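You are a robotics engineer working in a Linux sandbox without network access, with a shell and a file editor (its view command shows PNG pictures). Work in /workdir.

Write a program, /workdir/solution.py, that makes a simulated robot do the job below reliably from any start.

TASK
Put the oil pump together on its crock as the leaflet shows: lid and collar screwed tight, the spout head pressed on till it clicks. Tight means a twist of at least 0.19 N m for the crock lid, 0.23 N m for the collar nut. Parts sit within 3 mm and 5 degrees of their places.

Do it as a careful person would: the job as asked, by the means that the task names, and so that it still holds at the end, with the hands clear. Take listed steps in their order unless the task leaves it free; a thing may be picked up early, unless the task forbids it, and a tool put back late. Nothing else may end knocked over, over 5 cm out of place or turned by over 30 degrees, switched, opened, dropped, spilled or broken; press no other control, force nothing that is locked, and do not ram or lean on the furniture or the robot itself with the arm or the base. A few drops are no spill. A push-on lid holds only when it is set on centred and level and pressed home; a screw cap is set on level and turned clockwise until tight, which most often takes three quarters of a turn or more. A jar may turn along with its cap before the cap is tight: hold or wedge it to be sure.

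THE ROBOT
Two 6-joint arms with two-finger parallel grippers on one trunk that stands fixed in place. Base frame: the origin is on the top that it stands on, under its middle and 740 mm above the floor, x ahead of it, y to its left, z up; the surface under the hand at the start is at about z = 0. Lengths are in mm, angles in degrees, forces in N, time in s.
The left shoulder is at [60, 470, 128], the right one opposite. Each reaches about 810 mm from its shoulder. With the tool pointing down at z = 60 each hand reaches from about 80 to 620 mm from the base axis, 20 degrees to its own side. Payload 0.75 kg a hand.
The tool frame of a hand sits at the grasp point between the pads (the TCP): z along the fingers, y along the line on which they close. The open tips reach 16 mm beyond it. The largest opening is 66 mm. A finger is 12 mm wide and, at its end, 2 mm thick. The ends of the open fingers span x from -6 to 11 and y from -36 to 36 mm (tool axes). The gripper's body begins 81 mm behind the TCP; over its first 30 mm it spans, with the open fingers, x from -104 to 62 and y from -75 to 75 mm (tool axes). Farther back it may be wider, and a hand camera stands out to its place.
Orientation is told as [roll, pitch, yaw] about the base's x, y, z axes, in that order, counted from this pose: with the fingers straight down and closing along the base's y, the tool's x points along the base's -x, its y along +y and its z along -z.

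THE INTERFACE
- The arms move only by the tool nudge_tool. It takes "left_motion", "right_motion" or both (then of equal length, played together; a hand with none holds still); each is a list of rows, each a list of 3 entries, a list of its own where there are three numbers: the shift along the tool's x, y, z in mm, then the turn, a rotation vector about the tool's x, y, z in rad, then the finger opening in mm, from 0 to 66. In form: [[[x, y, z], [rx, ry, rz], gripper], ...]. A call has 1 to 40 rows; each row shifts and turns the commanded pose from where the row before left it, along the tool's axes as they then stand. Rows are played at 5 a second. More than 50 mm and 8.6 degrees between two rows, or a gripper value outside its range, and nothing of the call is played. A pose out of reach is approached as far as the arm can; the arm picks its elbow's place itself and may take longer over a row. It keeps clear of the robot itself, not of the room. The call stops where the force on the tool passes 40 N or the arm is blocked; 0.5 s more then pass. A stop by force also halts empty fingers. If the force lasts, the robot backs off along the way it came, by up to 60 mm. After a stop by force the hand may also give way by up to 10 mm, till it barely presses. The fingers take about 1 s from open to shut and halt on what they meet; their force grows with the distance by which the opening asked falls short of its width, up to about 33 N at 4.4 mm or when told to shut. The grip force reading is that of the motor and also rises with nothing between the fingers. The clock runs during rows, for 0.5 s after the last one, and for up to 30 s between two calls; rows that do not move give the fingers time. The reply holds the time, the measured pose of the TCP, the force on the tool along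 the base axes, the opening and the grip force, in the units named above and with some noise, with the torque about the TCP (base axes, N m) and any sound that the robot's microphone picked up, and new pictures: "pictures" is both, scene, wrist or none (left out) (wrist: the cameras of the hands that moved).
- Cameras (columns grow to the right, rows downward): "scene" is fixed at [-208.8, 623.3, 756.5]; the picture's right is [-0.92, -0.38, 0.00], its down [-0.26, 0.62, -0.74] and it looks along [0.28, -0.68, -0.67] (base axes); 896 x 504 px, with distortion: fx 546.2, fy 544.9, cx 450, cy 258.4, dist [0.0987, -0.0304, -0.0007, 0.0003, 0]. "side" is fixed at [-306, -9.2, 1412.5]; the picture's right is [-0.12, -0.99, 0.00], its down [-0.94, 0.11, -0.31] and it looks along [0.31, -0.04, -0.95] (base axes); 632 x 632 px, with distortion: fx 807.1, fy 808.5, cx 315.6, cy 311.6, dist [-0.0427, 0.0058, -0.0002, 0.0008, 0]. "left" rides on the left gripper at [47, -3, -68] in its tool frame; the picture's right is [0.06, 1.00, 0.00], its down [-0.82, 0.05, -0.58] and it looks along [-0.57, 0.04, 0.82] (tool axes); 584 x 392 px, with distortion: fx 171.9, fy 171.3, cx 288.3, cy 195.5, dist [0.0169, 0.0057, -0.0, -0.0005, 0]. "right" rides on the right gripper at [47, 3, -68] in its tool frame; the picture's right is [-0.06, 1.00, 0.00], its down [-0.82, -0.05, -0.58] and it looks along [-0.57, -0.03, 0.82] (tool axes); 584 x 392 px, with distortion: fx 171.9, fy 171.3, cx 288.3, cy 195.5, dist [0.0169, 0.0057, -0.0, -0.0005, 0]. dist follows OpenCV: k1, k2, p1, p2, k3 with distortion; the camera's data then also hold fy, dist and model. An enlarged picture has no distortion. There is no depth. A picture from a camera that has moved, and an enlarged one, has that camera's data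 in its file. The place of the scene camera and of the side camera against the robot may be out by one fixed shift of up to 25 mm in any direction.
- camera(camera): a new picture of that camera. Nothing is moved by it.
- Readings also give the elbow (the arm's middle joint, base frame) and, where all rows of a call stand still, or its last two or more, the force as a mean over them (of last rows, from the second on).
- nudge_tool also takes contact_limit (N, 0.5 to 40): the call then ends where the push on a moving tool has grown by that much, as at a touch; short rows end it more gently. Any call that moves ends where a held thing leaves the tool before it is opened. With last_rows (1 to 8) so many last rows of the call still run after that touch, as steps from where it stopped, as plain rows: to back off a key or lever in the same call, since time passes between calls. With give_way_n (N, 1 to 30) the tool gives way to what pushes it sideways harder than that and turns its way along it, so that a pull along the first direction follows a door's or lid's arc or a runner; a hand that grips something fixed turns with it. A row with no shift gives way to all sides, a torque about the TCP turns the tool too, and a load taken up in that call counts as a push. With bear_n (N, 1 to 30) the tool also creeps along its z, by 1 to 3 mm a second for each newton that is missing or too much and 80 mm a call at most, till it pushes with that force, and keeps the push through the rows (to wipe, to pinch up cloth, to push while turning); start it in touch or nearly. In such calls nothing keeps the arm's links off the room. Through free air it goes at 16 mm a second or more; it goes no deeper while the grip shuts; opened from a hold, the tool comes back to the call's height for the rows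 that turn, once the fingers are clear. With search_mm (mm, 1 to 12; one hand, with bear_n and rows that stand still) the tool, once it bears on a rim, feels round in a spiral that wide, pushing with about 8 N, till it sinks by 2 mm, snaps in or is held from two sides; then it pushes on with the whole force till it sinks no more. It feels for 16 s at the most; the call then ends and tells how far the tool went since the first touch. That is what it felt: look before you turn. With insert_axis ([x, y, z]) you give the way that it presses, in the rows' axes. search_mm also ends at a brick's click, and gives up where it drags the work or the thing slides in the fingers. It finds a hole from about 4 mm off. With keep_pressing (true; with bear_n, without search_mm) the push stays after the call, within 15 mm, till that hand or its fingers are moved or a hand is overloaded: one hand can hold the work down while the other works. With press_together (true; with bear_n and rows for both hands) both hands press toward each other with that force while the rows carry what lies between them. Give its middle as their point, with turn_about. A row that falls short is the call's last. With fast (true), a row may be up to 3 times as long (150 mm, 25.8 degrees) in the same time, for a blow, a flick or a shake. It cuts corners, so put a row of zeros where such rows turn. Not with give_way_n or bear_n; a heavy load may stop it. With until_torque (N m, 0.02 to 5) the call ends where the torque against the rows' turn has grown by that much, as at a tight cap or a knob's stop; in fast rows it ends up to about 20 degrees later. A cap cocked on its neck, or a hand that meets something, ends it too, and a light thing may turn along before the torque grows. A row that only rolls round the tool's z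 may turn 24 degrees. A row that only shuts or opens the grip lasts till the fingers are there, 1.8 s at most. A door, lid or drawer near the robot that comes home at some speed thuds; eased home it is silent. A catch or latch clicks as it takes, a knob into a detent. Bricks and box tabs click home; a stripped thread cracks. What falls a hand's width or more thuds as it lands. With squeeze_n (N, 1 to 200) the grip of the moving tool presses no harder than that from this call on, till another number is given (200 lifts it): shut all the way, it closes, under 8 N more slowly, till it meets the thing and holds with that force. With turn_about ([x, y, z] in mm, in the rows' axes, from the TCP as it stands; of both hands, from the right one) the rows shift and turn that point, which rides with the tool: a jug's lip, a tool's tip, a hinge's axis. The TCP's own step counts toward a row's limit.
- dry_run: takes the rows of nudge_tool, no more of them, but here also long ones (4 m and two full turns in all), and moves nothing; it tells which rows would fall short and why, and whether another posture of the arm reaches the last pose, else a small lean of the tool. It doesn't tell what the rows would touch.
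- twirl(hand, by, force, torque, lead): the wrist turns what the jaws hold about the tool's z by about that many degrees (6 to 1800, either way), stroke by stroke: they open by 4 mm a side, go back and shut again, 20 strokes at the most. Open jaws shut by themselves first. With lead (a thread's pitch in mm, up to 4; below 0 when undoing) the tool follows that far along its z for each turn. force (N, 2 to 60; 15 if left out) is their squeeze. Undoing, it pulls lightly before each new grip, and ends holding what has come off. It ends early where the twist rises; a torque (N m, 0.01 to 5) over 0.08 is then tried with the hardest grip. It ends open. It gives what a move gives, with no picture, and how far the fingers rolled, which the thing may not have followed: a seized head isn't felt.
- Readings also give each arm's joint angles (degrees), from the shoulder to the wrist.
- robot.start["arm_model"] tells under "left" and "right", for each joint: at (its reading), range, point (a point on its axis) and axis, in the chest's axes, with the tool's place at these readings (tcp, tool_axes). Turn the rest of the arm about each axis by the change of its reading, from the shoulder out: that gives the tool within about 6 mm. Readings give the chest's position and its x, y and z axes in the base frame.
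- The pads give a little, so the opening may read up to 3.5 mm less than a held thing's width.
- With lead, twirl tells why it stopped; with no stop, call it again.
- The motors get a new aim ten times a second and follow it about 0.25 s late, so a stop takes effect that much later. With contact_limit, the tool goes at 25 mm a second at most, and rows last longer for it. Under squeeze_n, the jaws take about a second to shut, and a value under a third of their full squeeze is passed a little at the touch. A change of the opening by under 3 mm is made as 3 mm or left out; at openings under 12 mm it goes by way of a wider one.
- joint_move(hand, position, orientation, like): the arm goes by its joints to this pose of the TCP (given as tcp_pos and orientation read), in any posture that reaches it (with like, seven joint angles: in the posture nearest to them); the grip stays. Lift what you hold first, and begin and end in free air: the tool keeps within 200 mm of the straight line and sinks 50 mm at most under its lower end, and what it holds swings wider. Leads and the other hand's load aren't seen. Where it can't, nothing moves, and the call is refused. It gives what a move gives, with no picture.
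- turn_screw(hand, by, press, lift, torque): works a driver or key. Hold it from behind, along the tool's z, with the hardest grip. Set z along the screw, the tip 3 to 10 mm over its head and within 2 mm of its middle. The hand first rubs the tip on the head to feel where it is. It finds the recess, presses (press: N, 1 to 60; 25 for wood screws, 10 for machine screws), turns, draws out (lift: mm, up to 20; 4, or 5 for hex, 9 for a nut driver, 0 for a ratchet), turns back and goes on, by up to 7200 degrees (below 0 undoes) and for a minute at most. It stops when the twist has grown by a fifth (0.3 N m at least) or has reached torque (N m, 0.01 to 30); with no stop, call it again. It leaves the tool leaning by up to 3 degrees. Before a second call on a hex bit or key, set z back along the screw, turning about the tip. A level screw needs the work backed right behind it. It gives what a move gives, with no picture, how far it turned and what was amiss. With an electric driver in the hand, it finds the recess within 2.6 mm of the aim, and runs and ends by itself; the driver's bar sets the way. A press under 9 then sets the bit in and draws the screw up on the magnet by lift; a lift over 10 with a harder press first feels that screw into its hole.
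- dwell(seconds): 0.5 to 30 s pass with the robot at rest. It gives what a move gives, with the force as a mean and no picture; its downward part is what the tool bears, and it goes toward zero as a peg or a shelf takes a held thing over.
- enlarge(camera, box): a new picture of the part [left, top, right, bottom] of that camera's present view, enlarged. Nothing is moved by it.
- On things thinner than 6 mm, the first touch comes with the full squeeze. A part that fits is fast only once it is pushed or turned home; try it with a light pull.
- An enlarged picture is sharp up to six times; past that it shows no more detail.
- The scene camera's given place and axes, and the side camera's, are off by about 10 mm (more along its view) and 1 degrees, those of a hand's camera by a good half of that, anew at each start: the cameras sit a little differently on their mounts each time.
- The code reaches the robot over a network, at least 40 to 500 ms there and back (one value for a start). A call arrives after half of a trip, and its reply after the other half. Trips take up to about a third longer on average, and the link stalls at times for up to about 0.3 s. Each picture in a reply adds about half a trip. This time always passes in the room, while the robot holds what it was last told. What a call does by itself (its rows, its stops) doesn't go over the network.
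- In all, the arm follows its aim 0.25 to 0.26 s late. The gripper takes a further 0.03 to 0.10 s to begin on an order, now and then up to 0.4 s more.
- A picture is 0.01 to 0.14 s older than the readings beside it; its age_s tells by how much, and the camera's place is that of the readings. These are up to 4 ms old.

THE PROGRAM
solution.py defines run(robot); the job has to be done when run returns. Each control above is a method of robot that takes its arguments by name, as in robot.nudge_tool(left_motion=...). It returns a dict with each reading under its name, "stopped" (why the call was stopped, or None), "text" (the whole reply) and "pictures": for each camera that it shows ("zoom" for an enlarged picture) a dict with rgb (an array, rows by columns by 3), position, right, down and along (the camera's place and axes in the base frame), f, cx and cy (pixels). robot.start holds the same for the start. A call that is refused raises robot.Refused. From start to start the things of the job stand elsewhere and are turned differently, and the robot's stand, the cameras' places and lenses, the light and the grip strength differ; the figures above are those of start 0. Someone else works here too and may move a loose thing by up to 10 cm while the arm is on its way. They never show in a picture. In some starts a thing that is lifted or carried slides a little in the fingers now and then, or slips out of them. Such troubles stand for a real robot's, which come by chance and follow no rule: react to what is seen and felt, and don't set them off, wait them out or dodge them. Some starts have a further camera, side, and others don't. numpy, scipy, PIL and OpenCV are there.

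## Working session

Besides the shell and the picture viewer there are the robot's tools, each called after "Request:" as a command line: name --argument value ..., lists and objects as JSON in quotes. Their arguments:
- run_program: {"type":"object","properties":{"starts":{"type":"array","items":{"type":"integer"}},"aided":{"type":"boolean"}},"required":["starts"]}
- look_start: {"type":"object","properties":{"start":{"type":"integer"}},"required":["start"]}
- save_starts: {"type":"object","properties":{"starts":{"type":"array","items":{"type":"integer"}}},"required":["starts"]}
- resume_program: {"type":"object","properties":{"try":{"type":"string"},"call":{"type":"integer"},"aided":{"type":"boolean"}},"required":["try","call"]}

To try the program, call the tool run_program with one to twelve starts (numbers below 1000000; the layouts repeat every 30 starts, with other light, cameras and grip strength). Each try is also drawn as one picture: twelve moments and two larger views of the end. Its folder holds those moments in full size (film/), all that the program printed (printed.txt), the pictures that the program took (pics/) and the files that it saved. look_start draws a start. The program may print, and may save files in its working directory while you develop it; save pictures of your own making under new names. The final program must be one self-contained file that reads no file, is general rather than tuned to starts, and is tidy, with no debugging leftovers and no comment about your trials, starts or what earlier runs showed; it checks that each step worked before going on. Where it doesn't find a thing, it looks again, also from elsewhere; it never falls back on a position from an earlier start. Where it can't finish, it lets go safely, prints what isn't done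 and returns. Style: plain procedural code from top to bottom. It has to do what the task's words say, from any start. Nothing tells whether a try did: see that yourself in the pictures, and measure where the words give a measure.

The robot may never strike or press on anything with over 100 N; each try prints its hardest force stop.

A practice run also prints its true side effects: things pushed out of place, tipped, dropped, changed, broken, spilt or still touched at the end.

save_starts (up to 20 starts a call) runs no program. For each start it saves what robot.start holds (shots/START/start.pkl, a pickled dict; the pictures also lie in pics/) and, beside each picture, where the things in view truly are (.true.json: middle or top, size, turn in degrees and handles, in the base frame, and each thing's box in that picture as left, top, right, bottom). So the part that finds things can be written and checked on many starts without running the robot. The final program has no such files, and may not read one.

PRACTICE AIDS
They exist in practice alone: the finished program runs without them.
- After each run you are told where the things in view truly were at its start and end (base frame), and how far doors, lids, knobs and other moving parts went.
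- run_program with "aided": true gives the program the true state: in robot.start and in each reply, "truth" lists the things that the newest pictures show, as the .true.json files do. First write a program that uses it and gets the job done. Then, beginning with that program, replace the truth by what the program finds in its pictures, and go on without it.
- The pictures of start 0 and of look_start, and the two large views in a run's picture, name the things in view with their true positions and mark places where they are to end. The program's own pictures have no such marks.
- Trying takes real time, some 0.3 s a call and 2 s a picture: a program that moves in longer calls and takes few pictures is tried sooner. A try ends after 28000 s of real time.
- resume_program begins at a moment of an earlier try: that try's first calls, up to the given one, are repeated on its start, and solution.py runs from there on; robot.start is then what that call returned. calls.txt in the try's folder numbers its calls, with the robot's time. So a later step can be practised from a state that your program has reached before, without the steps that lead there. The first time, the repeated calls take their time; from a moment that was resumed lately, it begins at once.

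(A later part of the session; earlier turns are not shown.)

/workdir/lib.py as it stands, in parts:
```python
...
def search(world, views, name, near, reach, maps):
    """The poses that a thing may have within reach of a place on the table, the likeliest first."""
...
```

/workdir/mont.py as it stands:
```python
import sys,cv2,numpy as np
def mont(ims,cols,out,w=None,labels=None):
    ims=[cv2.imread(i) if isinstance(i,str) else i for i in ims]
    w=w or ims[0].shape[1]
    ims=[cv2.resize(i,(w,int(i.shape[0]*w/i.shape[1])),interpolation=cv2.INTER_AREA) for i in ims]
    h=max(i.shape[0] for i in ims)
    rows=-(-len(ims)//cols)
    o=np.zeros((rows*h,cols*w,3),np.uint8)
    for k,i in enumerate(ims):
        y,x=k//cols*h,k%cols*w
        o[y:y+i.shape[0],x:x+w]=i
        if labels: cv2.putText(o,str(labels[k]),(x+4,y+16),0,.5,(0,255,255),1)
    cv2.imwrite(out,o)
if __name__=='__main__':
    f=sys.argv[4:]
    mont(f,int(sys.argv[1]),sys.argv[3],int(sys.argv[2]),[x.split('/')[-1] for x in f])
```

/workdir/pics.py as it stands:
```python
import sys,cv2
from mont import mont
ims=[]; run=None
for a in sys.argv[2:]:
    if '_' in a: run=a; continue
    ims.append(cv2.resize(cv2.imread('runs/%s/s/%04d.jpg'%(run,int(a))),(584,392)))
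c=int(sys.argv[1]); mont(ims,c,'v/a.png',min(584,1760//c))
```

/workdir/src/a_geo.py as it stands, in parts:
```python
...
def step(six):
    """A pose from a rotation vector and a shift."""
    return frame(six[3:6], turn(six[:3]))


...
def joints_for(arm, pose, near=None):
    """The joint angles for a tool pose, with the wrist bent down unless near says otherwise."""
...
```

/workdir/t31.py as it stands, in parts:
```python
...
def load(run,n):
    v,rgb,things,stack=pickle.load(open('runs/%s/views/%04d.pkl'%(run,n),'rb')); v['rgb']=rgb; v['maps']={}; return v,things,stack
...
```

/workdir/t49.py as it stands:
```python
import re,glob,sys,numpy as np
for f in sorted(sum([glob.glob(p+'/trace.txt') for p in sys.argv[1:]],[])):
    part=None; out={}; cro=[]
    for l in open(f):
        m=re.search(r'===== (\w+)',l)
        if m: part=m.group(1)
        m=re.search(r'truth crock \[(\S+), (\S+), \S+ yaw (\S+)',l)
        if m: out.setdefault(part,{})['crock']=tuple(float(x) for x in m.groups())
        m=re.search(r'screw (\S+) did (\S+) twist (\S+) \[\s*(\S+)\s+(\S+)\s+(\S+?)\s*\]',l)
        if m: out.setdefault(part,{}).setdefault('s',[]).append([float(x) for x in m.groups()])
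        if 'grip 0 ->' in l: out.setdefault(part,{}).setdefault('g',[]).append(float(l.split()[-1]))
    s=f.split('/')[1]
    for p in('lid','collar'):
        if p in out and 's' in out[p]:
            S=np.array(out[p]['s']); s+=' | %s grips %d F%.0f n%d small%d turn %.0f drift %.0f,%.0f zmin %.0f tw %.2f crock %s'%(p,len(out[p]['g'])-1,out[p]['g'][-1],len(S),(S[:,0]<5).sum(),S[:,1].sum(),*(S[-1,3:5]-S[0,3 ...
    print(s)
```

```bash
cd /workdir && python t49.py 'runs/048_*' | cut -c1-260; awk '/===== collar/{p=1} /===== spout/{p=0} p' runs/048_start327/trace.txt | grep -E "screw|truth crock|grip|bear|on_stack" | cut -c1-150
```

```text
048_start318 | lid grips 3 F29 n20 small6 turn 723 drift 4,-1 zmin 132 tw 0.39 crock (191.0, -22.0, -95.0) | collar grips 4 F29 n22 small4 turn 908 drift 2,-2 zmin 153 tw 0.40 crock (194.0, -24.0, -100.0)
048_start319 | lid grips 3 F32 n18 small4 turn 716 drift 11,-2 zmin 132 tw 0.37 crock (197.0, -23.0, -100.0) | collar grips 4 F32 n26 small8 turn 920 drift 1,0 zmin 154 tw 0.41 crock (197.0, -24.0, -101.0)
048_start320 | lid grips 3 F25 n22 small8 turn 720 drift 2,0 zmin 132 tw 0.33 crock (187.0, -21.0, -91.0) | collar grips 5 F25 n33 small14 turn 942 drift 3,2 zmin 150 tw 0.38 crock (189.0, -23.0, -93.0)
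048_start321 | lid grips 3 F29 n20 small6 turn 729 drift -3,-1 zmin 130 tw 0.37 crock (185.0, -21.0, -95.0) | collar grips 3 F29 n23 small5 turn 915 drift 3,-0 zmin 152 tw 0.37 crock (188.0, -22.0, -98.0)
048_start322 | lid grips 3 F33 n22 small8 turn 715 drift 1,-0 zmin 131 tw 0.37 crock (187.0, -20.0, -90.0) | collar grips 3 F33 n24 small6 turn 909 drift 1,0 zmin 152 tw 0.42 crock (188.0, -21.0, -91.0)
048_start323 | lid grips 3 F32 n21 small7 turn 714 drift 0,-0 zmin 132 tw 0.33 crock (188.0, -21.0, -91.0) | collar grips 5 F33 n23 small5 turn -908 drift 0,0 zmin 152 tw 0.42 crock (188.0, -20.0, -92.0)
048_start324 | lid grips 3 F33 n21 small7 turn 718 drift 0,-1 zmin 132 tw 0.38 crock (188.0, -21.0, -91.0) | collar grips 4 F33 n22 small4 turn 924 drift 3,0 zmin 152 tw 0.39 crock (189.0, -22.0, -92.0)
048_start325 | lid grips 4 F33 n25 small11 turn 723 drift 0,1 zmin 133 tw 0.39 crock (187.0, -21.0, -92.0) | collar grips 4 F33 n24 small6 turn 923 drift 8,-2 zmin 152 tw 0.39 crock (195.0, -24.0, -100.0)
048_start326 | lid grips 3 F26 n22 small8 turn 715 drift 4,-0 zmin 132 tw 0.36 crock (191.0, -23.0, -94.0) | collar grips 4 F26 n23 small5 turn 931 drift 8,-1 zmin 153 tw 0.39 crock (197.0, -26.0, -101.0)
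048_start327 | lid grips 3 F33 n20 small6 turn 715 drift -2,0 zmin 131 tw 0.33 crock (185.0, -21.0, -92.0) | collar grips 5 F33 n24 small5 turn 944 drift 14,-2 zmin 153 tw 0.44 crock (197.0, -25.0, -105.0)
048_start328 | lid grips 3 F25 n21 small7 turn 720 drift -0,-1 zmin 131 tw 0.40 crock (187.0, -21.0, -90.0) | collar grips 4 F25 n24 small6 turn 932 drift 1,-0 zmin 151 tw 0.40 crock (188.0, -21.0, -91.0)
048_start329 | lid grips 3 F32 n24 small10 turn 717 drift 0,1 zmin 132 tw 0.32 crock (187.0, -20.0, -90.0) | collar grips 4 F33 n22 small4 turn 920 drift 3,1 zmin 153 tw 0.39 crock (188.0, -21.0, -90.0)
[404]   grip 0 -> 48.6 32.5
[451]   grip 66.0 -> 65.6 0.1
[458]   on_stack collar True [ 0.7  0.9  0.  -0.6  1.3  9. ]
[474]   grip 0 -> 48.9 33.8
[475]   screw 52.0 did 51.6 twist 0.07 [189.6 -17.  160.8] F [-5.6 19.1  3. ] Tq [-0.23, 0.03, 0.07]
[476]   screw 52.0 did 51.8 twist 0.08 [191.8 -16.1 160.5] F [-1.8  8.7  6.6] Tq [0.06, -0.13, 0.08]
[477]   screw 52.0 did 52.2 twist 0.06 [199.4 -15.4 159.1] F [ 2.9 -2.7 14.4] Tq [0.39, 0.15, 0.06]
[478]   bear 1 [199.5 -15.3 159. ] [1.  3.7 7.7] False
[479]   grip 66 -> 65.6 0.1
[482]   on_stack collar True [ 0.8  0.4  0.  -0.4  1.3  7.7]
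[496]   grip 0 -> 49.4 33.0
[497]   screw 52.0 did 51.6 twist 0.05 [198.7 -18.5 158.7] F [-2.1  9.7  0.6] Tq [-0.17, 0.18, 0.05]
[498]   screw 52.0 did 51.7 twist 0.07 [198.6 -17.1 157.8] F [ 0.  -1.  17.1] Tq [0.6, 0.12, 0.07]
[499]   screw 52.0 did 52.0 twist 0.05 [200.3 -17.  157.3] F [-0.3  6.2  8.3] Tq [-0.08, 0.22, 0.04]
[500]   screw 52.0 did 52.2 twist 0.08 [202.2 -17.4 155.5] F [-0.5  5.8  9.9] Tq [0.24, 0.36, 0.07]
[501]   bear 1 [202.2 -17.4 155.5] [-0.1  6.   9.6] False
[502]   grip 66 -> 65.6 0.0
[505]   on_stack collar True [ 0.5  1.  -0.  -0.6  1.2  6.1]
[519]   grip 0 -> 48.6 33.1
[520]   screw 52.0 did 51.4 twist 0.05 [200.6 -19.2 159.1] F [-0.1 -4.7 12.4] Tq [0.75, 0.51, 0.04]
[521]   screw 52.0 did 51.7 twist 0.06 [200.8 -18.3 158.5] F [ 0.6 -4.3 14.7] Tq [0.59, 0.23, 0.06]
[522]   screw 52.0 did 52.4 twist 0.08 [202.7 -17.9 158. ] F [-0.7  6.5  7.5] Tq [0.18, 0.44, 0.07]
[523]   screw 52.0 did 51.8 twist 0.07 [204.  -18.1 156.8] F [ 0.1  1.8 14.7] Tq [0.62, 0.55, 0.06]
[524]   screw 52.0 did 52.2 twist 0.03 [204.4 -19.2 155.9] F [-2.7 13.7  6.5] Tq [0.17, 0.12, 0.03]
[525]   bear 1 [204.4 -19.2 155.9] [-2.3 12.1  6.7] False
[526]   grip 66 -> 65.6 0.1
[529]   on_stack collar True [ 0.5  0.5  0.  -0.4  1.1  4. ]
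[543]   grip 0 -> 49.7 33.1
[544]   screw 52.0 did 51.7 twist 0.05 [202.4 -20.5 154.5] F [ 2.6 -9.7 13.3] Tq [0.56, 0.05, 0.05]
[545]   screw 52.0 did 52.0 twist 0.07 [202.  -18.8 153.9] F [-3.1  9.3  5. ] Tq [-0.15, -0.01, 0.07]
[546]   screw 52.0 did 51.9 twist 0.09 [203.2 -18.5 153. ] F [-4.3 17.2  1.3] Tq [-0.3, 0.01, 0.09]
[547]   bear 1 [203.2 -18.5 153. ] [-3.6 15.1  2.3] False
[548]   grip 66 -> 65.9 0.0
[556]   grip 0 -> 48.6 32.8
[557]   screw 52.0 did 51.2 twist 0.08 [203.  -19.9 155.2] F [ 3.  -6.8 13.5] Tq [0.78, 0.39, 0.07]
[558]   screw 52.0 did 52.3 twist 0.08 [202.9 -19.2 154.6] F [-3.5 15.   0.2] Tq [-0.47, 0.04, 0.08]
[559]   screw 52.0 did 51.6 twist 0.11 [203.4 -19.  154. ] F [0.3 1.5 8.4] Tq [0.27, 0.4, 0.1]
[560]   screw 52.0 did 6.5 twist -0.26 [203.5 -19.  153.9] F [-0.4  4.4  0.8] Tq [-0.4, 0.02, -0.26]
[561]   screw 4.0 did 0.1 twist 0.27 [203.6 -18.9 153.9] F [ 1.6 -7.6 13.2] Tq [0.5, 0.06, 0.27]
[562]   screw 1.6 did 1.1 twist 0.38 [203.6 -18.9 153.9] F [ 1.1 -4.4 13.6] Tq [0.44, 0.32, 0.37]
[563]   screw 1.0 did 1.0 twist 0.36 [203.7 -18.9 153.8] F [ 1.2 -5.7 15. ] Tq [0.45, 0.27, 0.36]
[564]   screw 1.0 did 1.1 twist 0.38 [203.8 -19.  153.8] F [ 1.1 -4.9 14.4] Tq [0.47, 0.28, 0.37]
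[565]   screw 1.0 did 1.0 twist 0.44 [203.8 -19.  153.8] F [ 0.9 -5.5 15.3] Tq [0.45, 0.26, 0.43]
[566]   bear 1 [203.8 -19.  153.8] [ 0.1 -1.2  7.1] False
[567]   grip 66 -> 65.9 0.0
[570]   on_stack collar True [ 0.6  0.2 -0.  -0.1  1.8  1.5]
[570]   truth crock [197.0, -25.0, 54.0] yaw -105.0 tilt 0 [0.0, 108.0] {}
```

```bash
cd /workdir && awk '/===== collar/{p=1} /===== spout/{p=0} p' runs/048_start323/trace.txt | grep -v -E "\(fit\)|settle|screw" | cut -c1-190 | head -110
```

```text
[380] ===== collar
[383]   fit crock+lid+barrel+rod [ 0.  -0.  -0.   3.2  2.4  1.8] 0.82 at [197.2 -19.  106.8]
[385]   fit collar [ 0.   0.   0.   2.  -0.8  0. ] 0.92 at [125.5  90.4   5.9]
[385]   score collar 1 0.94 [125.6  91.3   8.4] tilt 14 sunk 2.5
[385]   score collar 1 0.94 [125.6  91.3   8.4] tilt 14 sunk 2.5
[385]   score collar 1 0.48 [124.9  86.2  31.3] tilt 168 sunk 3.9
[385]   score collar 1 0.54 [124.   91.8  65.5] tilt 173 sunk 31.9
[386] plan collar left price 12.2 straight depth 8 lean 24 tilt 12 13 66.0 [ 82.1  10.6 118.5  -5.2  42.9   9.8] 1.8s
[388]   fit collar [-0.  -0.  -0.  -0.1  0.2 -0. ] 0.94 at [125.6  91.5   8.4]
[388]   score collar 1 0.91 [125.7  91.1   8.1] tilt 13 sunk 2.4
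[388]   score collar 1 0.91 [125.7  91.1   8.1] tilt 13 sunk 2.4
[388]   score collar 1 0.46 [124.5  87.9  29.5] tilt 173 sunk 0.3
[388]   score collar 1 0.44 [124.6  88.1  30. ] tilt 175 sunk 0.6
[396]   glide True 68->37 now 37.1 lag [-0.3  0.5 -0.  -0.3 -0.2  0.5] lat 0.7 Fz [4, 4, 5, 4, 3, 5]
[399]   glide True 37->29 now 27.3 lag [-0.  -0.3 -1.4] lat 1.6 Fz [4, 4, 3]
[402]   grip 0 -> 49.9 32.6
[406]   glide True 29->53 now 52.9 lag [ 1.8  2.6 -0.7  0.4] lat 4.0 Fz [-6, -9, -9, -9]
[407]    !! stopped in row 6 (left hand): the held thing left the tool; the commanded pose is now the measured one stopped in row 6 (left hand): the held thing left the tool; the commanded p
[407]   EXC Mishap('the collar slipped out of the fingers')
[407]   truth collar [146.0, -112.0, 26.0] yaw 110.0 tilt 90 [-8.0, 59.0] {}
[407]   truth crock [188.0, -21.0, 54.0] yaw -91.0 tilt 0 [0.0, 108.0] {}
[408]   grip 16.0 -> 16.1 0.0
[409]   lift_off 35 from 166.9 by 26.7
[409] KEPT w_collar_409
[409] ===== collar
[415]   score collar 3 0.33 [22.1 51.2  1.4] tilt 9 sunk 2.5
[415]   score collar 3 0.33 [40.4 32.1 18.6] tilt 24 sunk 8.6
[415]   score collar 3 0.36 [26.  47.7 32.9] tilt 148 sunk 0.6
[415]   score collar 3 0.15 [175.7  73.8  16.1] tilt 165 sunk 12.1
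[415]   score collar 3 0.45 [ 38.  -11.7  38.9] tilt 98 sunk 10.8
[415]   score collar 3 0.41 [ 64.1 272.4  29.7] tilt 87 sunk 3.3
[417]   fit collar [ 0.  -0.  -0.  -5.8 -5.9  0. ] 0.41 at [20.2 41.7 32.9]
[417]   score collar 1 0.32 [20.2 43.4 38.1] tilt 147 sunk 5.6
[417]   score collar 1 0.30 [23.3 47.  41. ] tilt 135 sunk 7.5
[417]   score collar 1 0.27 [22.9 54.7  9.3] tilt 28 sunk 2.2
[417]   score collar 1 0.27 [22.9 53.5  4.5] tilt 17 sunk 2.6
[419]   fit collar [-0.  -0.  -0.   3.8  5.3 -0. ] 0.60 at [41.8 -6.4 38.9]
[419]   score collar 1 0.44 [41.9 -4.9 33.9] tilt 97 sunk 6.3
[419]   score collar 1 0.52 [ 39.  -10.1  11.3] tilt 93 sunk 15.0
[419]   score collar 1 0.39 [ 58.6 -13.4  24. ] tilt 82 sunk 0.7
[419]   score collar 1 0.47 [59.8 -1.6 19.8] tilt 84 sunk 5.1
[421]   fit collar [ 0.  -0.   0.  -2.8  5.5 -0. ] 0.27 at [ 61.3 277.9  29.7]
[421]   score collar 1 0.15 [ 61.6 277.2  26.5] tilt 87 sunk 6.4
[421]   score collar 1 0.20 [ 62.8 273.3  34.2] tilt 92 sunk 0.3
[421]   score collar 1 0.11 [ 82.3 286.2  26.8] tilt 94 sunk 7.8
[421]   score collar 1 0.16 [ 80.1 284.1  36.9] tilt 87 sunk 4.0
[459]   fit collar [ 0.  -0.  -0.   8.1 -0.5  0. ] 0.38 at [384.7 108.2  26.1]
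[459]   fit collar [-3.5  0.2 -4.5  0.6 -1.8  2.1] 0.72 at [384.4 106.6  28.9]
[459]   score collar 1 0.85 [384.4 106.6  28.9] tilt 97 sunk 1.0
[459]   fit collar [-3.5  0.2 -4.5  6.  -3.3 -9.6] 0.72 at [381.6 105.6  17.2]
[459]   score collar 1 0.85 [381.6 105.6  17.2] tilt 97 sunk 10.7
[459]   score collar 1 0.76 [389.  127.3  17.7] tilt 83 sunk 7.1
[459]   score collar 1 0.76 [387.1 127.1  13.2] tilt 83 sunk 11.6
[460] plan collar left price 26.5 straight depth 11 lean 60 tilt 39 14 66.0 [  33.3   20.9  109.9   56.6   41.  -109.4] 1.5s
[462]   fit collar [-0.   0.   0.   2.5  1.2 -0. ] 0.46 at [386.8 107.7  28.9]
[462]   score collar 1 0.18 [389.6 103.9  25.4] tilt 97 sunk 2.3
[462]   score collar 1 0.18 [388.8 101.5  23.3] tilt 95 sunk 3.8
[462]   score collar 1 0.11 [386.8 124.9  24.7] tilt 86 sunk 0.2
[462]   score collar 1 0.17 [386.7 121.4  21.7] tilt 90 sunk 3.5
[462]   EXC Mishap('the collar is no longer where it was')
[462]   truth collar [154.0, -131.0, 26.0] yaw 108.0 tilt 90 [-8.0, 59.0] {}
[462]   truth crock [188.0, -21.0, 54.0] yaw -91.0 tilt 0 [0.0, 108.0] {}
[463]   grip 66 -> 65.5 0.0
[464]   lift_off 35 from 83.5 by 20.3
[464] KEPT w_collar_464
[464] ===== collar
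[470]   score collar 3 0.21 [435.4 110.8   6.7] tilt 12 sunk 1.6
[470]   score collar 3 0.20 [258.   89.4  -2.9] tilt 15 sunk 16.6
[470]   score collar 3 0.21 [275.7 254.7  25.4] tilt 151 sunk 14.4
[470]   score collar 3 0.18 [242.2 106.8  26.4] tilt 160 sunk 9.2
[470]   score collar 3 0.47 [385.8 108.2  22.2] tilt 94 sunk 4.5
[470]   score collar 3 0.46 [294.7 245.7  18.8] tilt 87 sunk 13.2
[472]   fit collar [ 0.  -0.  -0.  -0.6 -0.4 -0. ] 0.32 at [385.2 107.9  22.1]
[472]   fit collar [-4.1  0.1 -6.4  0.1 -3.1 -3.3] 0.72 at [384.  105.1  19.6]
[472]   score collar 1 0.83 [384.  105.1  19.6] tilt 98 sunk 8.4
[472]   score collar 1 0.33 [380.9 105.6  55.9] tilt 111 sunk 24.3
[472]   score collar 1 0.74 [389.6 126.6  16.2] tilt 82 sunk 8.6
[472]   score collar 1 0.26 [387.6 117.3  -3.1] tilt 72 sunk 26.8
[473] plan collar left price 38.9 straight depth 11 lean 60 tilt 39 14 62.4 [  33.3   22.3  110.1   58.7   40.4 -112.3] 0.5s
[474] plan collar right NONE
[476]   fit collar [-0.   0.   0.   0.3 -6.4 -0. ] 0.45 at [384.3  98.7  19.6]
[476]   score collar 1 0.18 [386.2  93.9  16.9] tilt 101 sunk 12.0
[476]   score collar 1 0.19 [384.8  90.7  12.6] tilt 92 sunk 13.4
[476]   score collar 1 0.11 [393.1 124.9  15.5] tilt 81 sunk 9.2
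[476]   score collar 1 0.15 [387.2 124.9  17.5] tilt 91 sunk 8.2
[476]   EXC Mishap('the collar is no longer where it was')
[476]   truth collar [154.0, -131.0, 26.0] yaw 108.0 tilt 90 [-8.0, 59.0] {}
[476]   truth crock [188.0, -21.0, 54.0] yaw -91.0 tilt 0 [0.0, 108.0] {}
[477]   grip 66 -> 65.5 0.1
[478]   lift_off 35 from 71.4 by 20.0
[478] KEPT w_collar_478
[478] ===== collar
[484]   score collar 3 0.19 [259.1  88.5  -3.4] tilt 19 sunk 18.3
[484]   score collar 3 0.22 [413.2 121.    3.7] tilt 37 sunk 11.2
[484]   score collar 3 0.23 [275.8 255.3  17.7] tilt 151 sunk 22.0
[484]   score collar 3 0.19 [242.2 105.6  19. ] tilt 171 sunk 15.2
[484]   score collar 3 0.59 [381.8 102.8  22.1] tilt 101 sunk 7.0
[484]   score collar 3 0.45 [294.8 244.8  20.2] tilt 87 sunk 11.7
[486]   fit collar [ 0.   0.   0.  -1.9 -5.2 -0. ] 0.44 at [379.9  97.6  22.1]
[486]   fit collar [ 2.2  0.4  5.9 -1.  -0.2  0.8] 0.63 at [380.   97.   22.5]
[486]   score collar 1 0.75 [380.   97.   22.5] tilt 99 sunk 6.0
[486]   score collar 1 0.26 [379.1  99.9   7.9] tilt 102 sunk 21.4
[486]   score collar 1 0.67 [386.5 117.8  14.9] tilt 82 sunk 9.8
[486]   score collar 1 0.50 [385.7 116.2   2.1] tilt 83 sunk 22.7
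[488]   fit collar [-0.  -0.   0.  16.9 -1.5 -0. ] 0.31 at [311.7 243.3  20.2]
[488]   score collar 1 0.26 [307.5 245.   43.6] tilt 93 sunk 9.3
[488]   fit collar [ -2.2 -11.4  -0.   14.   -1.6   0.2] 0.61 at [308.7 243.2  22.7]
[488]   score collar 1 0.63 [308.7 243.2  22.7] tilt 98 sunk 5.5
[488]   score collar 1 0.31 [285.8 253.   44.4] tilt 88 sunk 11.4
[488]   fit collar [ -2.2 -11.4  -0.   14.2  -1.3  -1.1] 0.69 at [287.  247.7  18.1]
```

```bash
cd /workdir && awk '/===== collar/{p=1} /===== spout/{p=0} p' runs/048_start323/trace.txt | grep -v -E "\(fit\)|settle|screw| fit " | cut -c1-190 | sed -n 98,175p; python pics.py 3 048_start323 459 462 472 488 417 419
```

```text
[491]   score collar 1 0.23 [404.4 119.7   0.9] tilt 38 sunk 14.4
[491]   score collar 1 0.26 [414.1 117.   11. ] tilt 52 sunk 8.6
[491]   score collar 1 0.18 [413.7 100.6  27.1] tilt 136 sunk 6.6
[491]   score collar 1 0.20 [411.4 101.8  38.3] tilt 131 sunk 4.5
[529]   score collar 1 0.84 [383.5 105.4  19.3] tilt 98 sunk 8.7
[529]   score collar 1 0.84 [382.6 105.1  15.2] tilt 98 sunk 12.7
[529]   score collar 1 0.75 [389.1 126.8  14.4] tilt 82 sunk 10.4
[529]   score collar 1 0.76 [388.  126.6  11.1] tilt 82 sunk 13.7
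[530] plan collar left price 41.1 straight depth 11 lean 60 tilt 39 14 62.4 [  33.5   22.2  110.3   58.5   40.1 -111.8] 0.7s
[531] plan collar right NONE
[533]   score collar 1 0.19 [385.7  93.3  16.3] tilt 99 sunk 12.1
[533]   score collar 1 0.18 [385.4  92.   13.7] tilt 90 sunk 11.5
[533]   score collar 1 0.11 [389.5 122.1  16.3] tilt 83 sunk 8.5
[533]   score collar 1 0.20 [386.4 129.   13. ] tilt 67 sunk 9.8
[533]   EXC Mishap('the collar is no longer where it was')
[533]   truth collar [154.0, -131.0, 26.0] yaw 108.0 tilt 90 [-8.0, 59.0] {}
[533]   truth crock [188.0, -21.0, 54.0] yaw -91.0 tilt 0 [0.0, 108.0] {}
[534]   grip 66 -> 65.5 0.0
[535]   lift_off 35 from 72.8 by 20.5
[535] KEPT w_collar_535
[535] ===== collar
[541]   score collar 3 0.33 [381.7 105.7  -2.3] tilt 5 sunk 4.3
[541]   score collar 3 0.19 [258.7  87.4  -2.6] tilt 20 sunk 18.7
[541]   score collar 3 0.17 [274.1 254.4  27.4] tilt 170 sunk 4.1
[541]   score collar 3 0.20 [242.7 110.2  23.6] tilt 161 sunk 13.9
[541]   score collar 3 0.61 [380.5 102.9  19.5] tilt 102 sunk 9.7
[541]   score collar 3 0.45 [294.9 245.   20.1] tilt 87 sunk 11.9
[543]   score collar 1 0.72 [378.8  96.2  15.8] tilt 99 sunk 12.7
[543]   score collar 1 0.26 [378.2  99.9   8. ] tilt 102 sunk 21.1
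[543]   score collar 1 0.66 [385.5 117.1   9.3] tilt 82 sunk 15.4
[543]   score collar 1 0.50 [385.1 116.    1.2] tilt 82 sunk 23.5
[545]   score collar 1 0.26 [308.5 246.3  39. ] tilt 93 sunk 4.8
[545]   score collar 1 0.62 [308.2 243.7  26.2] tilt 98 sunk 2.0
[545]   score collar 1 0.32 [284.8 251.2  48.3] tilt 88 sunk 15.4
[545]   score collar 1 0.71 [286.6 248.3  21.7] tilt 82 sunk 3.1
[546]   score collar 1 0.63 [307.5 238.3  23.5] tilt 98 sunk 4.7
[546]   score collar 1 0.63 [307.6 238.3  23.3] tilt 98 sunk 4.9
[546]   score collar 1 0.70 [286.1 247.5  23.6] tilt 82 sunk 1.1
[546]   score collar 1 0.70 [286.1 247.5  23.6] tilt 82 sunk 1.1
[548]   score collar 1 0.21 [380.4  99.7  -0.7] tilt 11 sunk 5.6
[548]   score collar 1 0.23 [381.   98.6   2.4] tilt 14 sunk 3.8
[548]   score collar 1 0.21 [381.   98.8  22.8] tilt 173 sunk 2.4
[548]   score collar 1 0.20 [380.6 114.4  15.6] tilt 135 sunk 17.9
[586]   score collar 1 0.29 [ 94.3 293.8  58.9] tilt 86 sunk 25.9
[586]   score collar 1 0.29 [ 92.6 295.7  41.2] tilt 91 sunk 7.5
[586]   score collar 1 0.32 [ 98.7 316.1  62.7] tilt 95 sunk 27.6
[586]   score collar 1 0.31 [ 96.9 317.8  40.6] tilt 89 sunk 7.6
[588]   score collar 1 0.20 [166.  433.6   4.5] tilt 7 sunk 1.6
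[588]   score collar 1 0.21 [164.9 435.9  -4.8] tilt 12 sunk 10.0
[588]   score collar 1 0.15 [168.9 426.8  19.3] tilt 161 sunk 10.0
[588]   score collar 1 0.16 [168.7 428.7  18.7] tilt 163 sunk 10.0
[590]   score collar 1 0.18 [ 78.9 293.6  38.6] tilt 171 sunk 4.4
[590]   score collar 1 0.17 [ 79.3 294.3  45.1] tilt 163 sunk 8.4
[590]   score collar 1 0.20 [ 70.5 290.7  10.3] tilt 15 sunk 4.1
[590]   score collar 1 0.21 [ 72.  291.3  19.6] tilt 10 sunk 7.5
[593]   score collar 1 0.90 [ 149.1 -132.8   23.2] tilt 87 sunk 1.8
[593]   score collar 1 0.91 [ 149.2 -133.6   25.2] tilt 87 sunk 0.2
[593]   score collar 1 0.91 [ 170.8 -127.2   25.9] tilt 93 sunk 0.6
[593]   score collar 1 0.90 [ 170.8 -127.2   25.8] tilt 93 sunk 0.7
[594] plan collar right price 27.8 straight depth 11 lean 84 tilt 10 14 66.0 [  70.5    7.2  121.4    8.8   45.  -137.1] 2.8s
[596]   score collar 1 0.80 [ 147.  -134.3   25.6] tilt 89 sunk 0.6
[596]   score collar 1 0.84 [ 146.9 -134.7   26.2] tilt 91 sunk 0.6
[596]   score collar 1 1.08 [ 169.2 -127.3   26.9] tilt 90 sunk 1.7
[596]   score collar 1 1.08 [ 169.2 -127.3   26.9] tilt 90 sunk 1.7
[596]   EXC Mishap('the collar has moved')
[596]   truth collar [154.0, -131.0, 26.0] yaw 108.0 tilt 90 [-8.0, 59.0] {}
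[596]   truth crock [188.0, -21.0, 54.0] yaw -91.0 tilt 0 [0.0, 108.0] {}
[597]   grip 66 -> 65.8 0.2
[598]   lift_off 35 from 94.9 by 24.5
[598] KEPT w_collar_598
[598] ===== collar
[603]   score collar 1 0.81 [ 173.3 -126.2   27.5] tilt 89 sunk 2.5
[603]   score collar 1 0.78 [ 173.3 -127.7   24.9] tilt 90 sunk 0.2
[603]   score collar 1 0.82 [ 151.9 -132.9   28. ] tilt 91 sunk 2.6
[603]   score collar 1 0.78 [ 151.8 -134.2   24.7] tilt 90 sunk 0.6
[607] plan collar left NONE
[609] plan collar right price 19.1 straight depth 8 lean 48 tilt 42 13 66.0 [ 98.6  13.8 125.1 -56.6  55.4 111.3] 1.5s
[613]   score collar 1 0.99 [ 170.  -127.5   25.4] tilt 92 sunk 0.7
```

View /workdir/v/a.png

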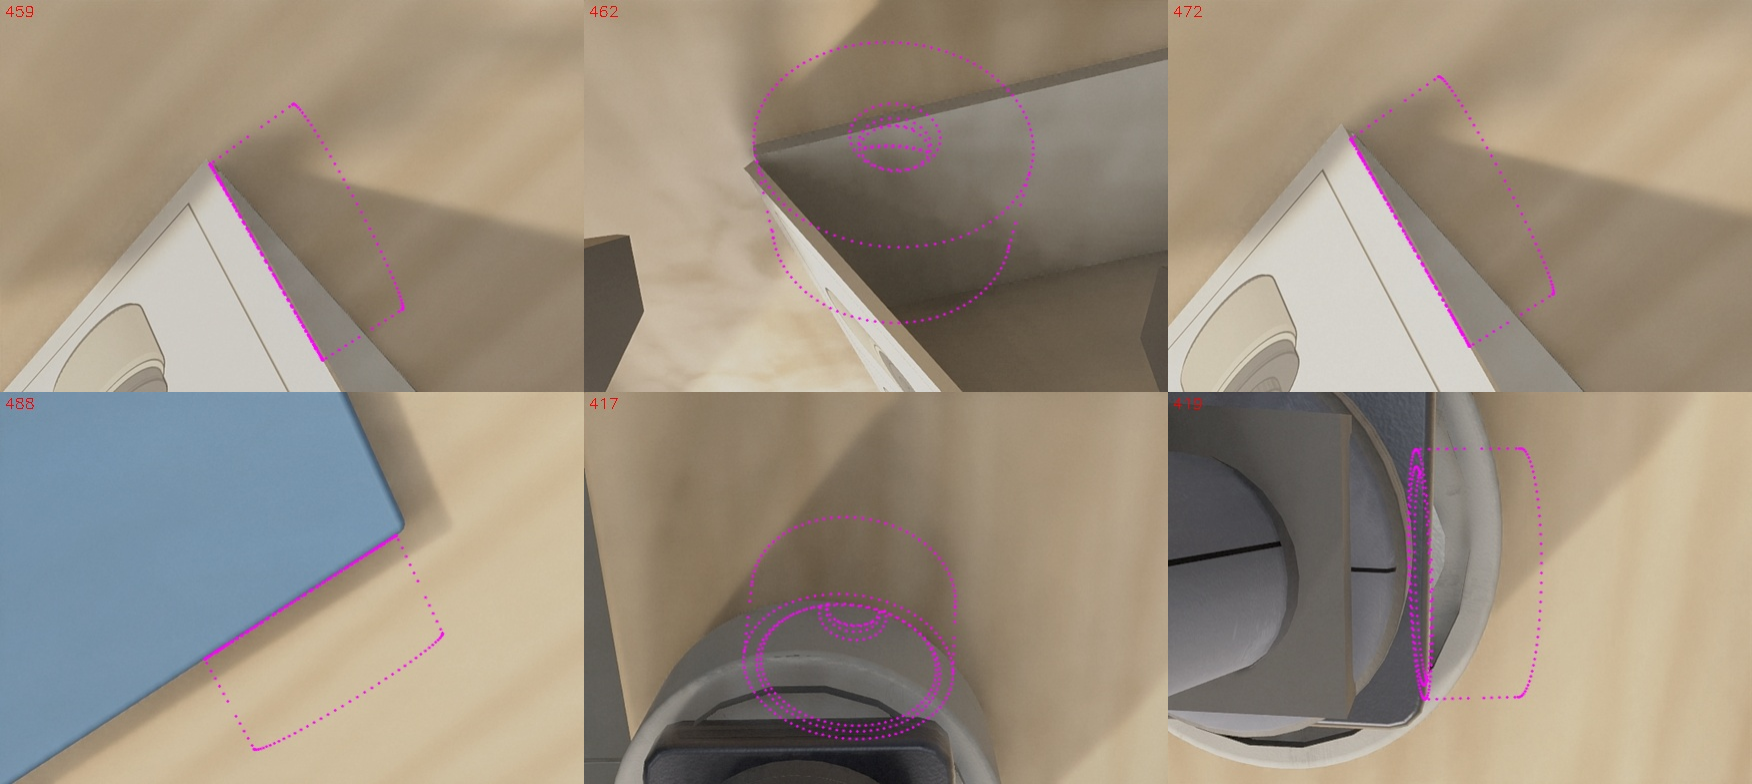

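```bash
cd /workdir && cat > t52.py <<'E'
import glob,re,sys
for f in sorted(glob.glob('runs/04[0-9]_*/trace.txt')):
    L=open(f).read().split('\n'); ins=False; plan=rod=None; gl=[]; bears=[]; stack=None
    for l in L:
        if '=====' in l: ins='spout' in l
        if not ins: continue
        if ' plan spout' in l and 'NONE' not in l: plan=re.search(r'(left|right).*?(straight|upright|lying).*?lean (\d+) tilt (\d+) ([\d.]+)',l).groups()
        m=re.search(r'  fit crock\+lid\+barrel\+rod\+collar \[(.*?)\] ([\d.]+)',l)
        if m and not bears: stack=(m.group(1).split()[3:],m.group(2))
        m=re.search(r'  fit rod .* at \[(.*?)\]',l)
        if m: rod=float(m.group(1).split()[2]); gl=[]
        m=re.search(r'glide (\w+) (\d+)->(\d+) now ([\d.]+)',l)
        if m and rod and int(m.group(2))>int(m.group(3)) and 185<int(m.group(3))<205: gl.append(float(m.group(4)))
        m=re.search(r'bear (\d+) \[(.*?)\].* (True|False)',l)
        if m: bears.append((int(m.group(1)),float(m.group(2).split()[2]),m.group(3)))
        if 'grip 66' in l and bears and gl:
            print(f[5:17],plan,stack,'in %.1f'%(rod+95-gl[-1]),'sink',[round(bears[0][1]-b[1],1) for b in bears[1:-1]],bears[-1][2]); bears=[]; gl=[]
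E
python t52.py
```

```text
040_start152 ('left', 'straight', '60', '25', '24.5') (['0.4', '1.', '0.6'], '0.88') in 8.4 sink [0.9, 1.5, 6.0] True
040_start157 ('left', 'straight', '12', '11', '24.5') (['-0.7', '0.9', '-0.1'], '0.85') in 10.7 sink [] True
040_start160 ('left', 'straight', '60', '24', '24.5') (['-1.5', '1.4', '-0.7'], '0.86') in 8.9 sink [0.5, 1.7, 6.1] True
040_start161 ('left', 'straight', '0', '1', '24.5') (['-0.7', '2.', '0.6'], '0.77') in 8.8 sink [1.0, 1.9, 6.0] True
040_start163 ('left', 'straight', '72', '18', '24.5') (['3.5', '1.', '1.7'], '0.77') in 8.0 sink [1.2, 1.7, 6.0] True
040_start168 ('left', 'straight', '36', '43', '24.5') (['-0.6', '0.3', '-0.6'], '0.78') in 8.3 sink [0.3, 0.7, 5.3] True
043_start180 ('left', 'straight', '12', '8', '24.5') (['0.2', '1.6', '-3.'], '0.68') in 8.3 sink [0.1, 0.9, 4.8] True
043_start215 ('left', 'straight', '0', '1', '24.5') (['1.', '1.7', '0.1'], '0.80') in 10.2 sink [4.3] True
043_start245 ('left', 'straight', '0', '0', '24.5') (['-0.2', '1.5', '-0.6'], '0.79') in 8.5 sink [0.3, 1.2, 5.1] True
044_start185 ('left', 'straight', '0', '0', '24.5') (['1.', '0.9', '-0.1'], '0.73') in 2.9 sink [0.4, 1.5, 5.3] True
044_start192 ('left', 'straight', '0', '0', '24.5') (['0.6', '0.1', '0.'], '0.80') in 9.2 sink [0.5, 1.3, 5.5] True
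044_start193 ('left', 'straight', '12', '13', '24.5') (['-0.4', '-0.', '0.1'], '0.79') in 8.3 sink [0.2, 0.8, 4.8] True
044_start194 ('left', 'straight', '0', '0', '24.5') (['-0.7', '0.9', '0.'], '0.84') in 3.1 sink [0.9, 1.7, 5.9] True
044_start195 ('left', 'straight', '36', '45', '24.5') (['-0.9', '1.', '1.1'], '0.80') in 8.3 sink [0.4, 1.0, 5.2] True
044_start196 ('left', 'straight', '12', '4', '24.5') (['0.3', '1.1', '-0.4'], '0.87') in 7.3 sink [0.1, 0.5, 0.8, 4.8] True
044_start197 ('left', 'straight', '0', '3', '24.5') (['-0.2', '0.2', '-0.2'], '0.78') in 2.6 sink [0.9, 5.5] True
044_start198 ('left', 'straight', '0', '1', '24.5') (['-0.1', '1.4', '-0.5'], '0.80') in 8.0 sink [4.4] True
044_start199 ('left', 'straight', '12', '13', '24.5') (['-0.2', '1.', '-0.'], '0.82') in 8.7 sink [0.5, 4.4] True
044_start210 ('left', 'straight', '12', '10', '24.5') (['-0.1', '1.', '-1.1'], '0.85') in 9.1 sink [0.6, 1.4, 5.3] True
044_start211 ('left', 'straight', '36', '47', '24.5') (['-0.8', '1.7', '0.9'], '0.80') in 6.0 sink [0.4, 1.4, 5.4] True
044_start212 ('left', 'straight', '0', '1', '24.5') (['-0.4', '-0.6', '-0.'], '0.82') in 9.3 sink [0.1, 1.3, 5.4] True
045_start185 ('left', 'straight', '0', '0', '24.5') (['0.6', '1.1', '-0.5'], '0.83') in 8.6 sink [1.1, 2.0, 5.9] True
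045_start196 ('left', 'straight', '12', '3', '24.5') (['0.2', '0.7', '-0.5'], '0.80') in 7.6 sink [0.7, 1.3, 5.4] True
045_start198 ('left', 'straight', '0', '1', '24.5') (['-0.', '1.2', '0.1'], '0.84') in 7.2 sink [0.6, 1.5, 5.5] True
045_start211 ('left', 'straight', '36', '47', '24.5') (['-1.4', '1.7', '1.5'], '0.77') in 6.4 sink [0.8, 1.5, 5.5] True
045_start213 ('left', 'straight', '12', '2', '24.5') (['0.1', '0.6', '-0.3'], '0.88') in 7.6 sink [0.1, 0.5, 4.5] True
045_start214 ('left', 'straight', '12', '12', '24.5') (['-1.1', '0.5', '0.5'], '0.90') in 4.3 sink [0.6, 1.3, 1.9, 6.1] True
045_start216 ('left', 'straight', '12', '10', '24.5') (['0.2', '0.3', '-0.1'], '0.86') in 8.1 sink [0.4, 0.8, 5.1] True
045_start217 ('left', 'straight', '0', '0', '24.5') (['0.1', '0.2', '0.'], '0.76') in 3.1 sink [1.0, 2.0, 6.1] True
045_start218 ('left', 'straight', '12', '12', '24.5') (['0.1', '0.6', '0.'], '0.80') in 3.2 sink [1.0, 1.6, 5.6] True
045_start219 ('left', 'straight', '0', '26', '24.5') (['-0.6', '0.9', '0.9'], '0.78') in 10.0 sink [4.3] True
045_start220 ('left', 'straight', '12', '12', '24.5') (['-0.7', '0.7', '0.7'], '0.85') in 9.4 sink [0.4, 1.1, 5.3] True
045_start221 ('left', 'straight', '0', '2', '24.5') (['-0.2', '0.1', '0.1'], '0.88') in 5.0 sink [] True
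048_start318 ('left', 'straight', '12', '12', '24.5') (['-0.1', '1.1', '-0.1'], '0.81') in 9.0 sink [0.7, 1.2, 5.5] True
048_start319 ('left', 'straight', '12', '13', '24.5') (['-0.1', '1.7', '-1.8'], '0.78') in 6.8 sink [0.5, 1.3, 5.5] True
048_start320 ('left', 'straight', '96', '19', '7') (['-0.7', '-4.4', '5.7'], '0.78') in 3.2 sink [0.0, 0.2, 0.4, 2.3, 9.0, 13.5] False
048_start320 ('right', 'straight', '0', '1', '24.5') (['-4.5', '-3.6', '-0.6'], '0.75') in 8.7 sink [0.2, 0.5, 4.8] True
048_start321 ('left', 'straight', '12', '10', '24.5') (['-0.2', '0.3', '0.3'], '0.69') in 7.7 sink [0.7, 1.6, 2.0, 5.8] True
048_start323 ('left', 'straight', '12', '11', '24.5') (['-0.3', '-0.5', '0.6'], '0.82') in 8.1 sink [0.7, 1.3, 5.6] True
048_start324 ('left', 'straight', '12', '12', '24.5') (['-0.', '0.1', '0.1'], '0.86') in 4.4 sink [1.2, 1.9, 6.0] True
048_start325 ('left', 'straight', '12', '8', '24.5') (['-0.5', '1.', '-0.5'], '0.76') in 8.6 sink [4.4] True
048_start326 ('left', 'straight', '96', '28', '24.5') (['2.2', '-0.', '1.6'], '0.70') in 8.4 sink [0.8, 1.5, 5.7] True
048_start328 ('left', 'straight', '12', '11', '24.5') (['-0.6', '0.5', '0.2'], '0.82') in 10.1 sink [4.4] True
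048_start329 ('left', 'straight', '12', '12', '24.5') (['-0.3', '1.3', '-0.1'], '0.75') in 9.4 sink [0.3, 0.5, 4.7] True
```

```bash
cd /workdir && cat > t53.py <<'E'
from dev import *
w,T,sc,n=pickle.load(open('runs/048_start326/w_spout_583.pkl','rb')); arm=w['arms']['left']
f=open('runs/048_start326/plays.pkl','rb')
while True:
    try: n,rows,k,before,after,st=pickle.load(f)
    except EOFError: break
    if n in(559,642,644,645):
        j,p,_=before['left']; print(n,'from',j,p[:3,3])
        for r in rows['left'][:16]:
            p=p@step(np.r_[np.degrees(r[1]),r[0]]); j=joints_for(arm,p,j); print('   ',p[:3,3],j,'%.1f'%np.linalg.norm(np.degrees(r[1])))
E
python t53.py; tail -12 runs/048_start326/calls.txt | cut -c1-300
```

```text
559 from [ 102.8  -18.7  148.3   -4.9   69.  -166.2] [ 47.  341.4  51.4]
    [ 46.9 341.2  75. ] [ 103.   -22.4  145.6   -4.8   75.3 -166.7] 0.2
    [ 46.9 340.9  98.6] [ 103.1  -25.4  142.6   -4.8   81.3 -167.1] 0.1
    [ 46.9 340.7 122.1] [ 103.2  -27.7  139.3   -4.8   86.9 -167.5] 0.1
    [ 46.8 340.4 145.7] [ 103.2  -29.4  135.7   -4.8   92.2 -168. ] 0.1
    [ 46.8 340.2 169.3] [ 103.2  -30.6  131.9   -4.9   97.2 -168.4] 0.0
    [ 46.7 339.9 192.8] [ 103.2  -31.4  127.8   -4.9  102.  -168.9] 0.0
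    [ 46.7 339.7 216.4] [ 103.1  -31.7  123.5   -5.   106.6 -169.4] 0.1
    [ 46.6 339.5 240. ] [ 103.   -31.6  118.9   -5.   111.  -170. ] 0.1
    [ 46.6 339.2 263.5] [ 102.8  -31.1  114.1   -5.1  115.4 -170.6] 0.2
    [ 52.1 324.3 263.5] [  95.8  -28.6  112.2   -2.1  114.2 -174.9] 5.0
    [ 57.7 309.4 263.4] [  89.5  -25.8  110.1    1.2  113.4 -178.2] 5.1
    [ 63.2 294.5 263.3] [ 84.  -22.7 108.    4.8 113.1 179.6] 5.3
    [ 68.8 279.7 263.3] [ 79.1 -19.4 105.9   8.6 113.2 178.4] 5.5
    [ 74.3 264.8 263.2] [ 74.8 -16.1 103.7  12.6 113.4 178. ] 5.7
    [ 79.9 249.9 263.2] [ 71.1 -12.8 101.6  16.7 113.7 178.4] 5.8
    [ 85.4 235.  263.1] [ 67.8  -9.5  99.6  21.  114.1 179.5] 6.0
642 from [ 51.6  20.8 103.1 105.9  78.7  54.6] [206.6 -18.1 242.7]
    [206.7 -18.2 273.4] [ 51.5  18.1 100.5 104.4  77.8  60. ] 0.6
    [206.7 -18.4 304.1] [ 51.5  15.8  97.5 103.   76.8  65.5] 0.4
    [206.8 -18.5 334.7] [ 51.4  13.9  94.  101.5  75.8  71. ] 0.2
    [206.9 -18.6 365.4] [ 51.4  12.4  90.1 100.1  74.8  76.5] 0.0
    [206.9 -18.8 396. ] [51.5 11.3 85.6 98.6 73.8 82.1] 0.1
    [207.  -18.9 426.7] [51.5 10.7 80.7 97.1 72.7 87.7] 0.3
    [207.1 -19.  457.4] [51.6 10.6 75.1 95.6 71.6 93.5] 0.5
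    [206.5 -18.5 448.3] [51.1 12.4 71.7 91.2 75.  90. ] 7.9
    [205.8 -17.9 439.2] [50.8 14.2 68.2 86.9 78.3 86.5] 7.9
    [205.2 -17.4 430. ] [50.8 16.  64.4 82.8 81.4 83. ] 7.8
    [204.6 -16.8 420.9] [50.9 17.9 60.6 78.7 84.6 79.3] 7.7
    [204.  -16.3 411.8] [51.2 19.7 56.6 74.7 87.7 75.7] 7.7
    [203.4 -15.7 402.7] [51.7 21.6 52.6 70.8 90.7 72. ] 7.6
    [202.8 -15.2 393.6] [52.4 23.5 48.5 66.9 93.7 68.3] 7.5
    [202.2 -14.6 384.5] [53.2 25.4 44.5 63.  96.7 64.5] 7.4
    [201.5 -14.1 375.4] [54.1 27.2 40.4 59.1 99.6 60.6] 7.4
644 from [ 74.2  39.1  21.3   0.4 116.9   0.6] [196.4 -16.9 272.6]
    [196.4 -16.9 272.6] [ 74.2  39.1  21.3   0.4 116.9   0.6] 0.0
    [198.6  16.6 272.1] [ 72.9  25.3  45.8   0.3 106.5   2. ] 2.8
    [200.8  50.  271.6] [ 71.4  17.   58.8   0.3 102.    3.2] 2.8
    [202.9  83.4 271.1] [69.6 10.1 68.8  0.3 99.2  4.2] 2.8
    [205.1 116.8 270.6] [67.5  4.  77.   0.3 97.5  5. ] 2.8
    [207.3 150.3 270.1] [65.1 -1.7 84.1  0.3 96.4  5.4] 2.8
    [209.5 183.7 269.5] [62.2 -7.1 90.2  0.3 96.   5.3] 2.8
    [211.6 217.1 269. ] [ 58.8 -12.2  95.5   0.4  96.1   4.7] 2.8
    [213.8 250.6 268.5] [ 54.7 -17.  100.1   0.4  96.6   3.4] 2.8
    [216. 284. 268.] [ 49.6 -21.5 104.1   0.5  97.5   1.2] 2.8
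    [218.2 317.4 267.5] [ 43.6 -25.5 107.3   0.5  98.6  -2.1] 2.8
    [218.2 317.4 267.5] [ 43.6 -25.5 107.3   0.5  98.6  -2.1] 0.0
    [218.2 317.4 267.5] [ 43.6 -25.5 107.3   0.5  98.6  -2.1] 0.0
645 from [ 56.9  31.5  21.6  -0.4 116.7   4.1] [324.7  66.2 336.3]
    [324.7  66.2 336.3] [ 56.9  31.5  21.6  -0.4 116.7   4.1] 0.0
    [312.9  94.1 328.7] [ 56.3  18.7  45.   -0.4 107.3   4.2] 1.4
    [301. 122. 321.] [ 55.5  11.1  57.8  -0.4 103.2   4.2] 1.4
    [289.2 150.  313.4] [ 54.6   4.8  67.8  -0.4 100.7   4.1] 1.4
    [277.4 177.9 305.7] [53.5 -0.9 76.3 -0.3 99.1  3.8] 1.4
    [265.5 205.8 298.1] [52.2 -6.2 83.8 -0.1 98.1  3.3] 1.4
    [253.7 233.7 290.4] [ 50.7 -11.2  90.5   0.   97.6   2.6] 1.4
    [241.8 261.6 282.8] [ 48.8 -16.1  96.6   0.2  97.6   1.5] 1.4
    [230.  289.5 275.1] [ 46.4 -20.9 102.2   0.4  97.9  -0. ] 1.4
    [218.2 317.4 267.5] [ 43.6 -25.5 107.3   0.5  98.6  -2.1] 1.4
    [218.2 317.4 267.5] [ 43.6 -25.5 107.3   0.5  98.6  -2.1] 0.0
    [218.2 317.4 267.5] [ 43.6 -25.5 107.3   0.5  98.6  -2.1] 0.0
638 949.3 s nudge_tool
639 951.8 s nudge_tool
640 953.4 s nudge_tool
641 954.8 s nudge_tool
642 961.7 s nudge_tool
643 961.8 s enlarge
644 966.7 s nudge_tool
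645 967.8 s nudge_tool
646 968.8 s nudge_tool
647 969.8 s nudge_tool
648 970.9 s nudge_tool
649 972.0 s nudge_tool
```

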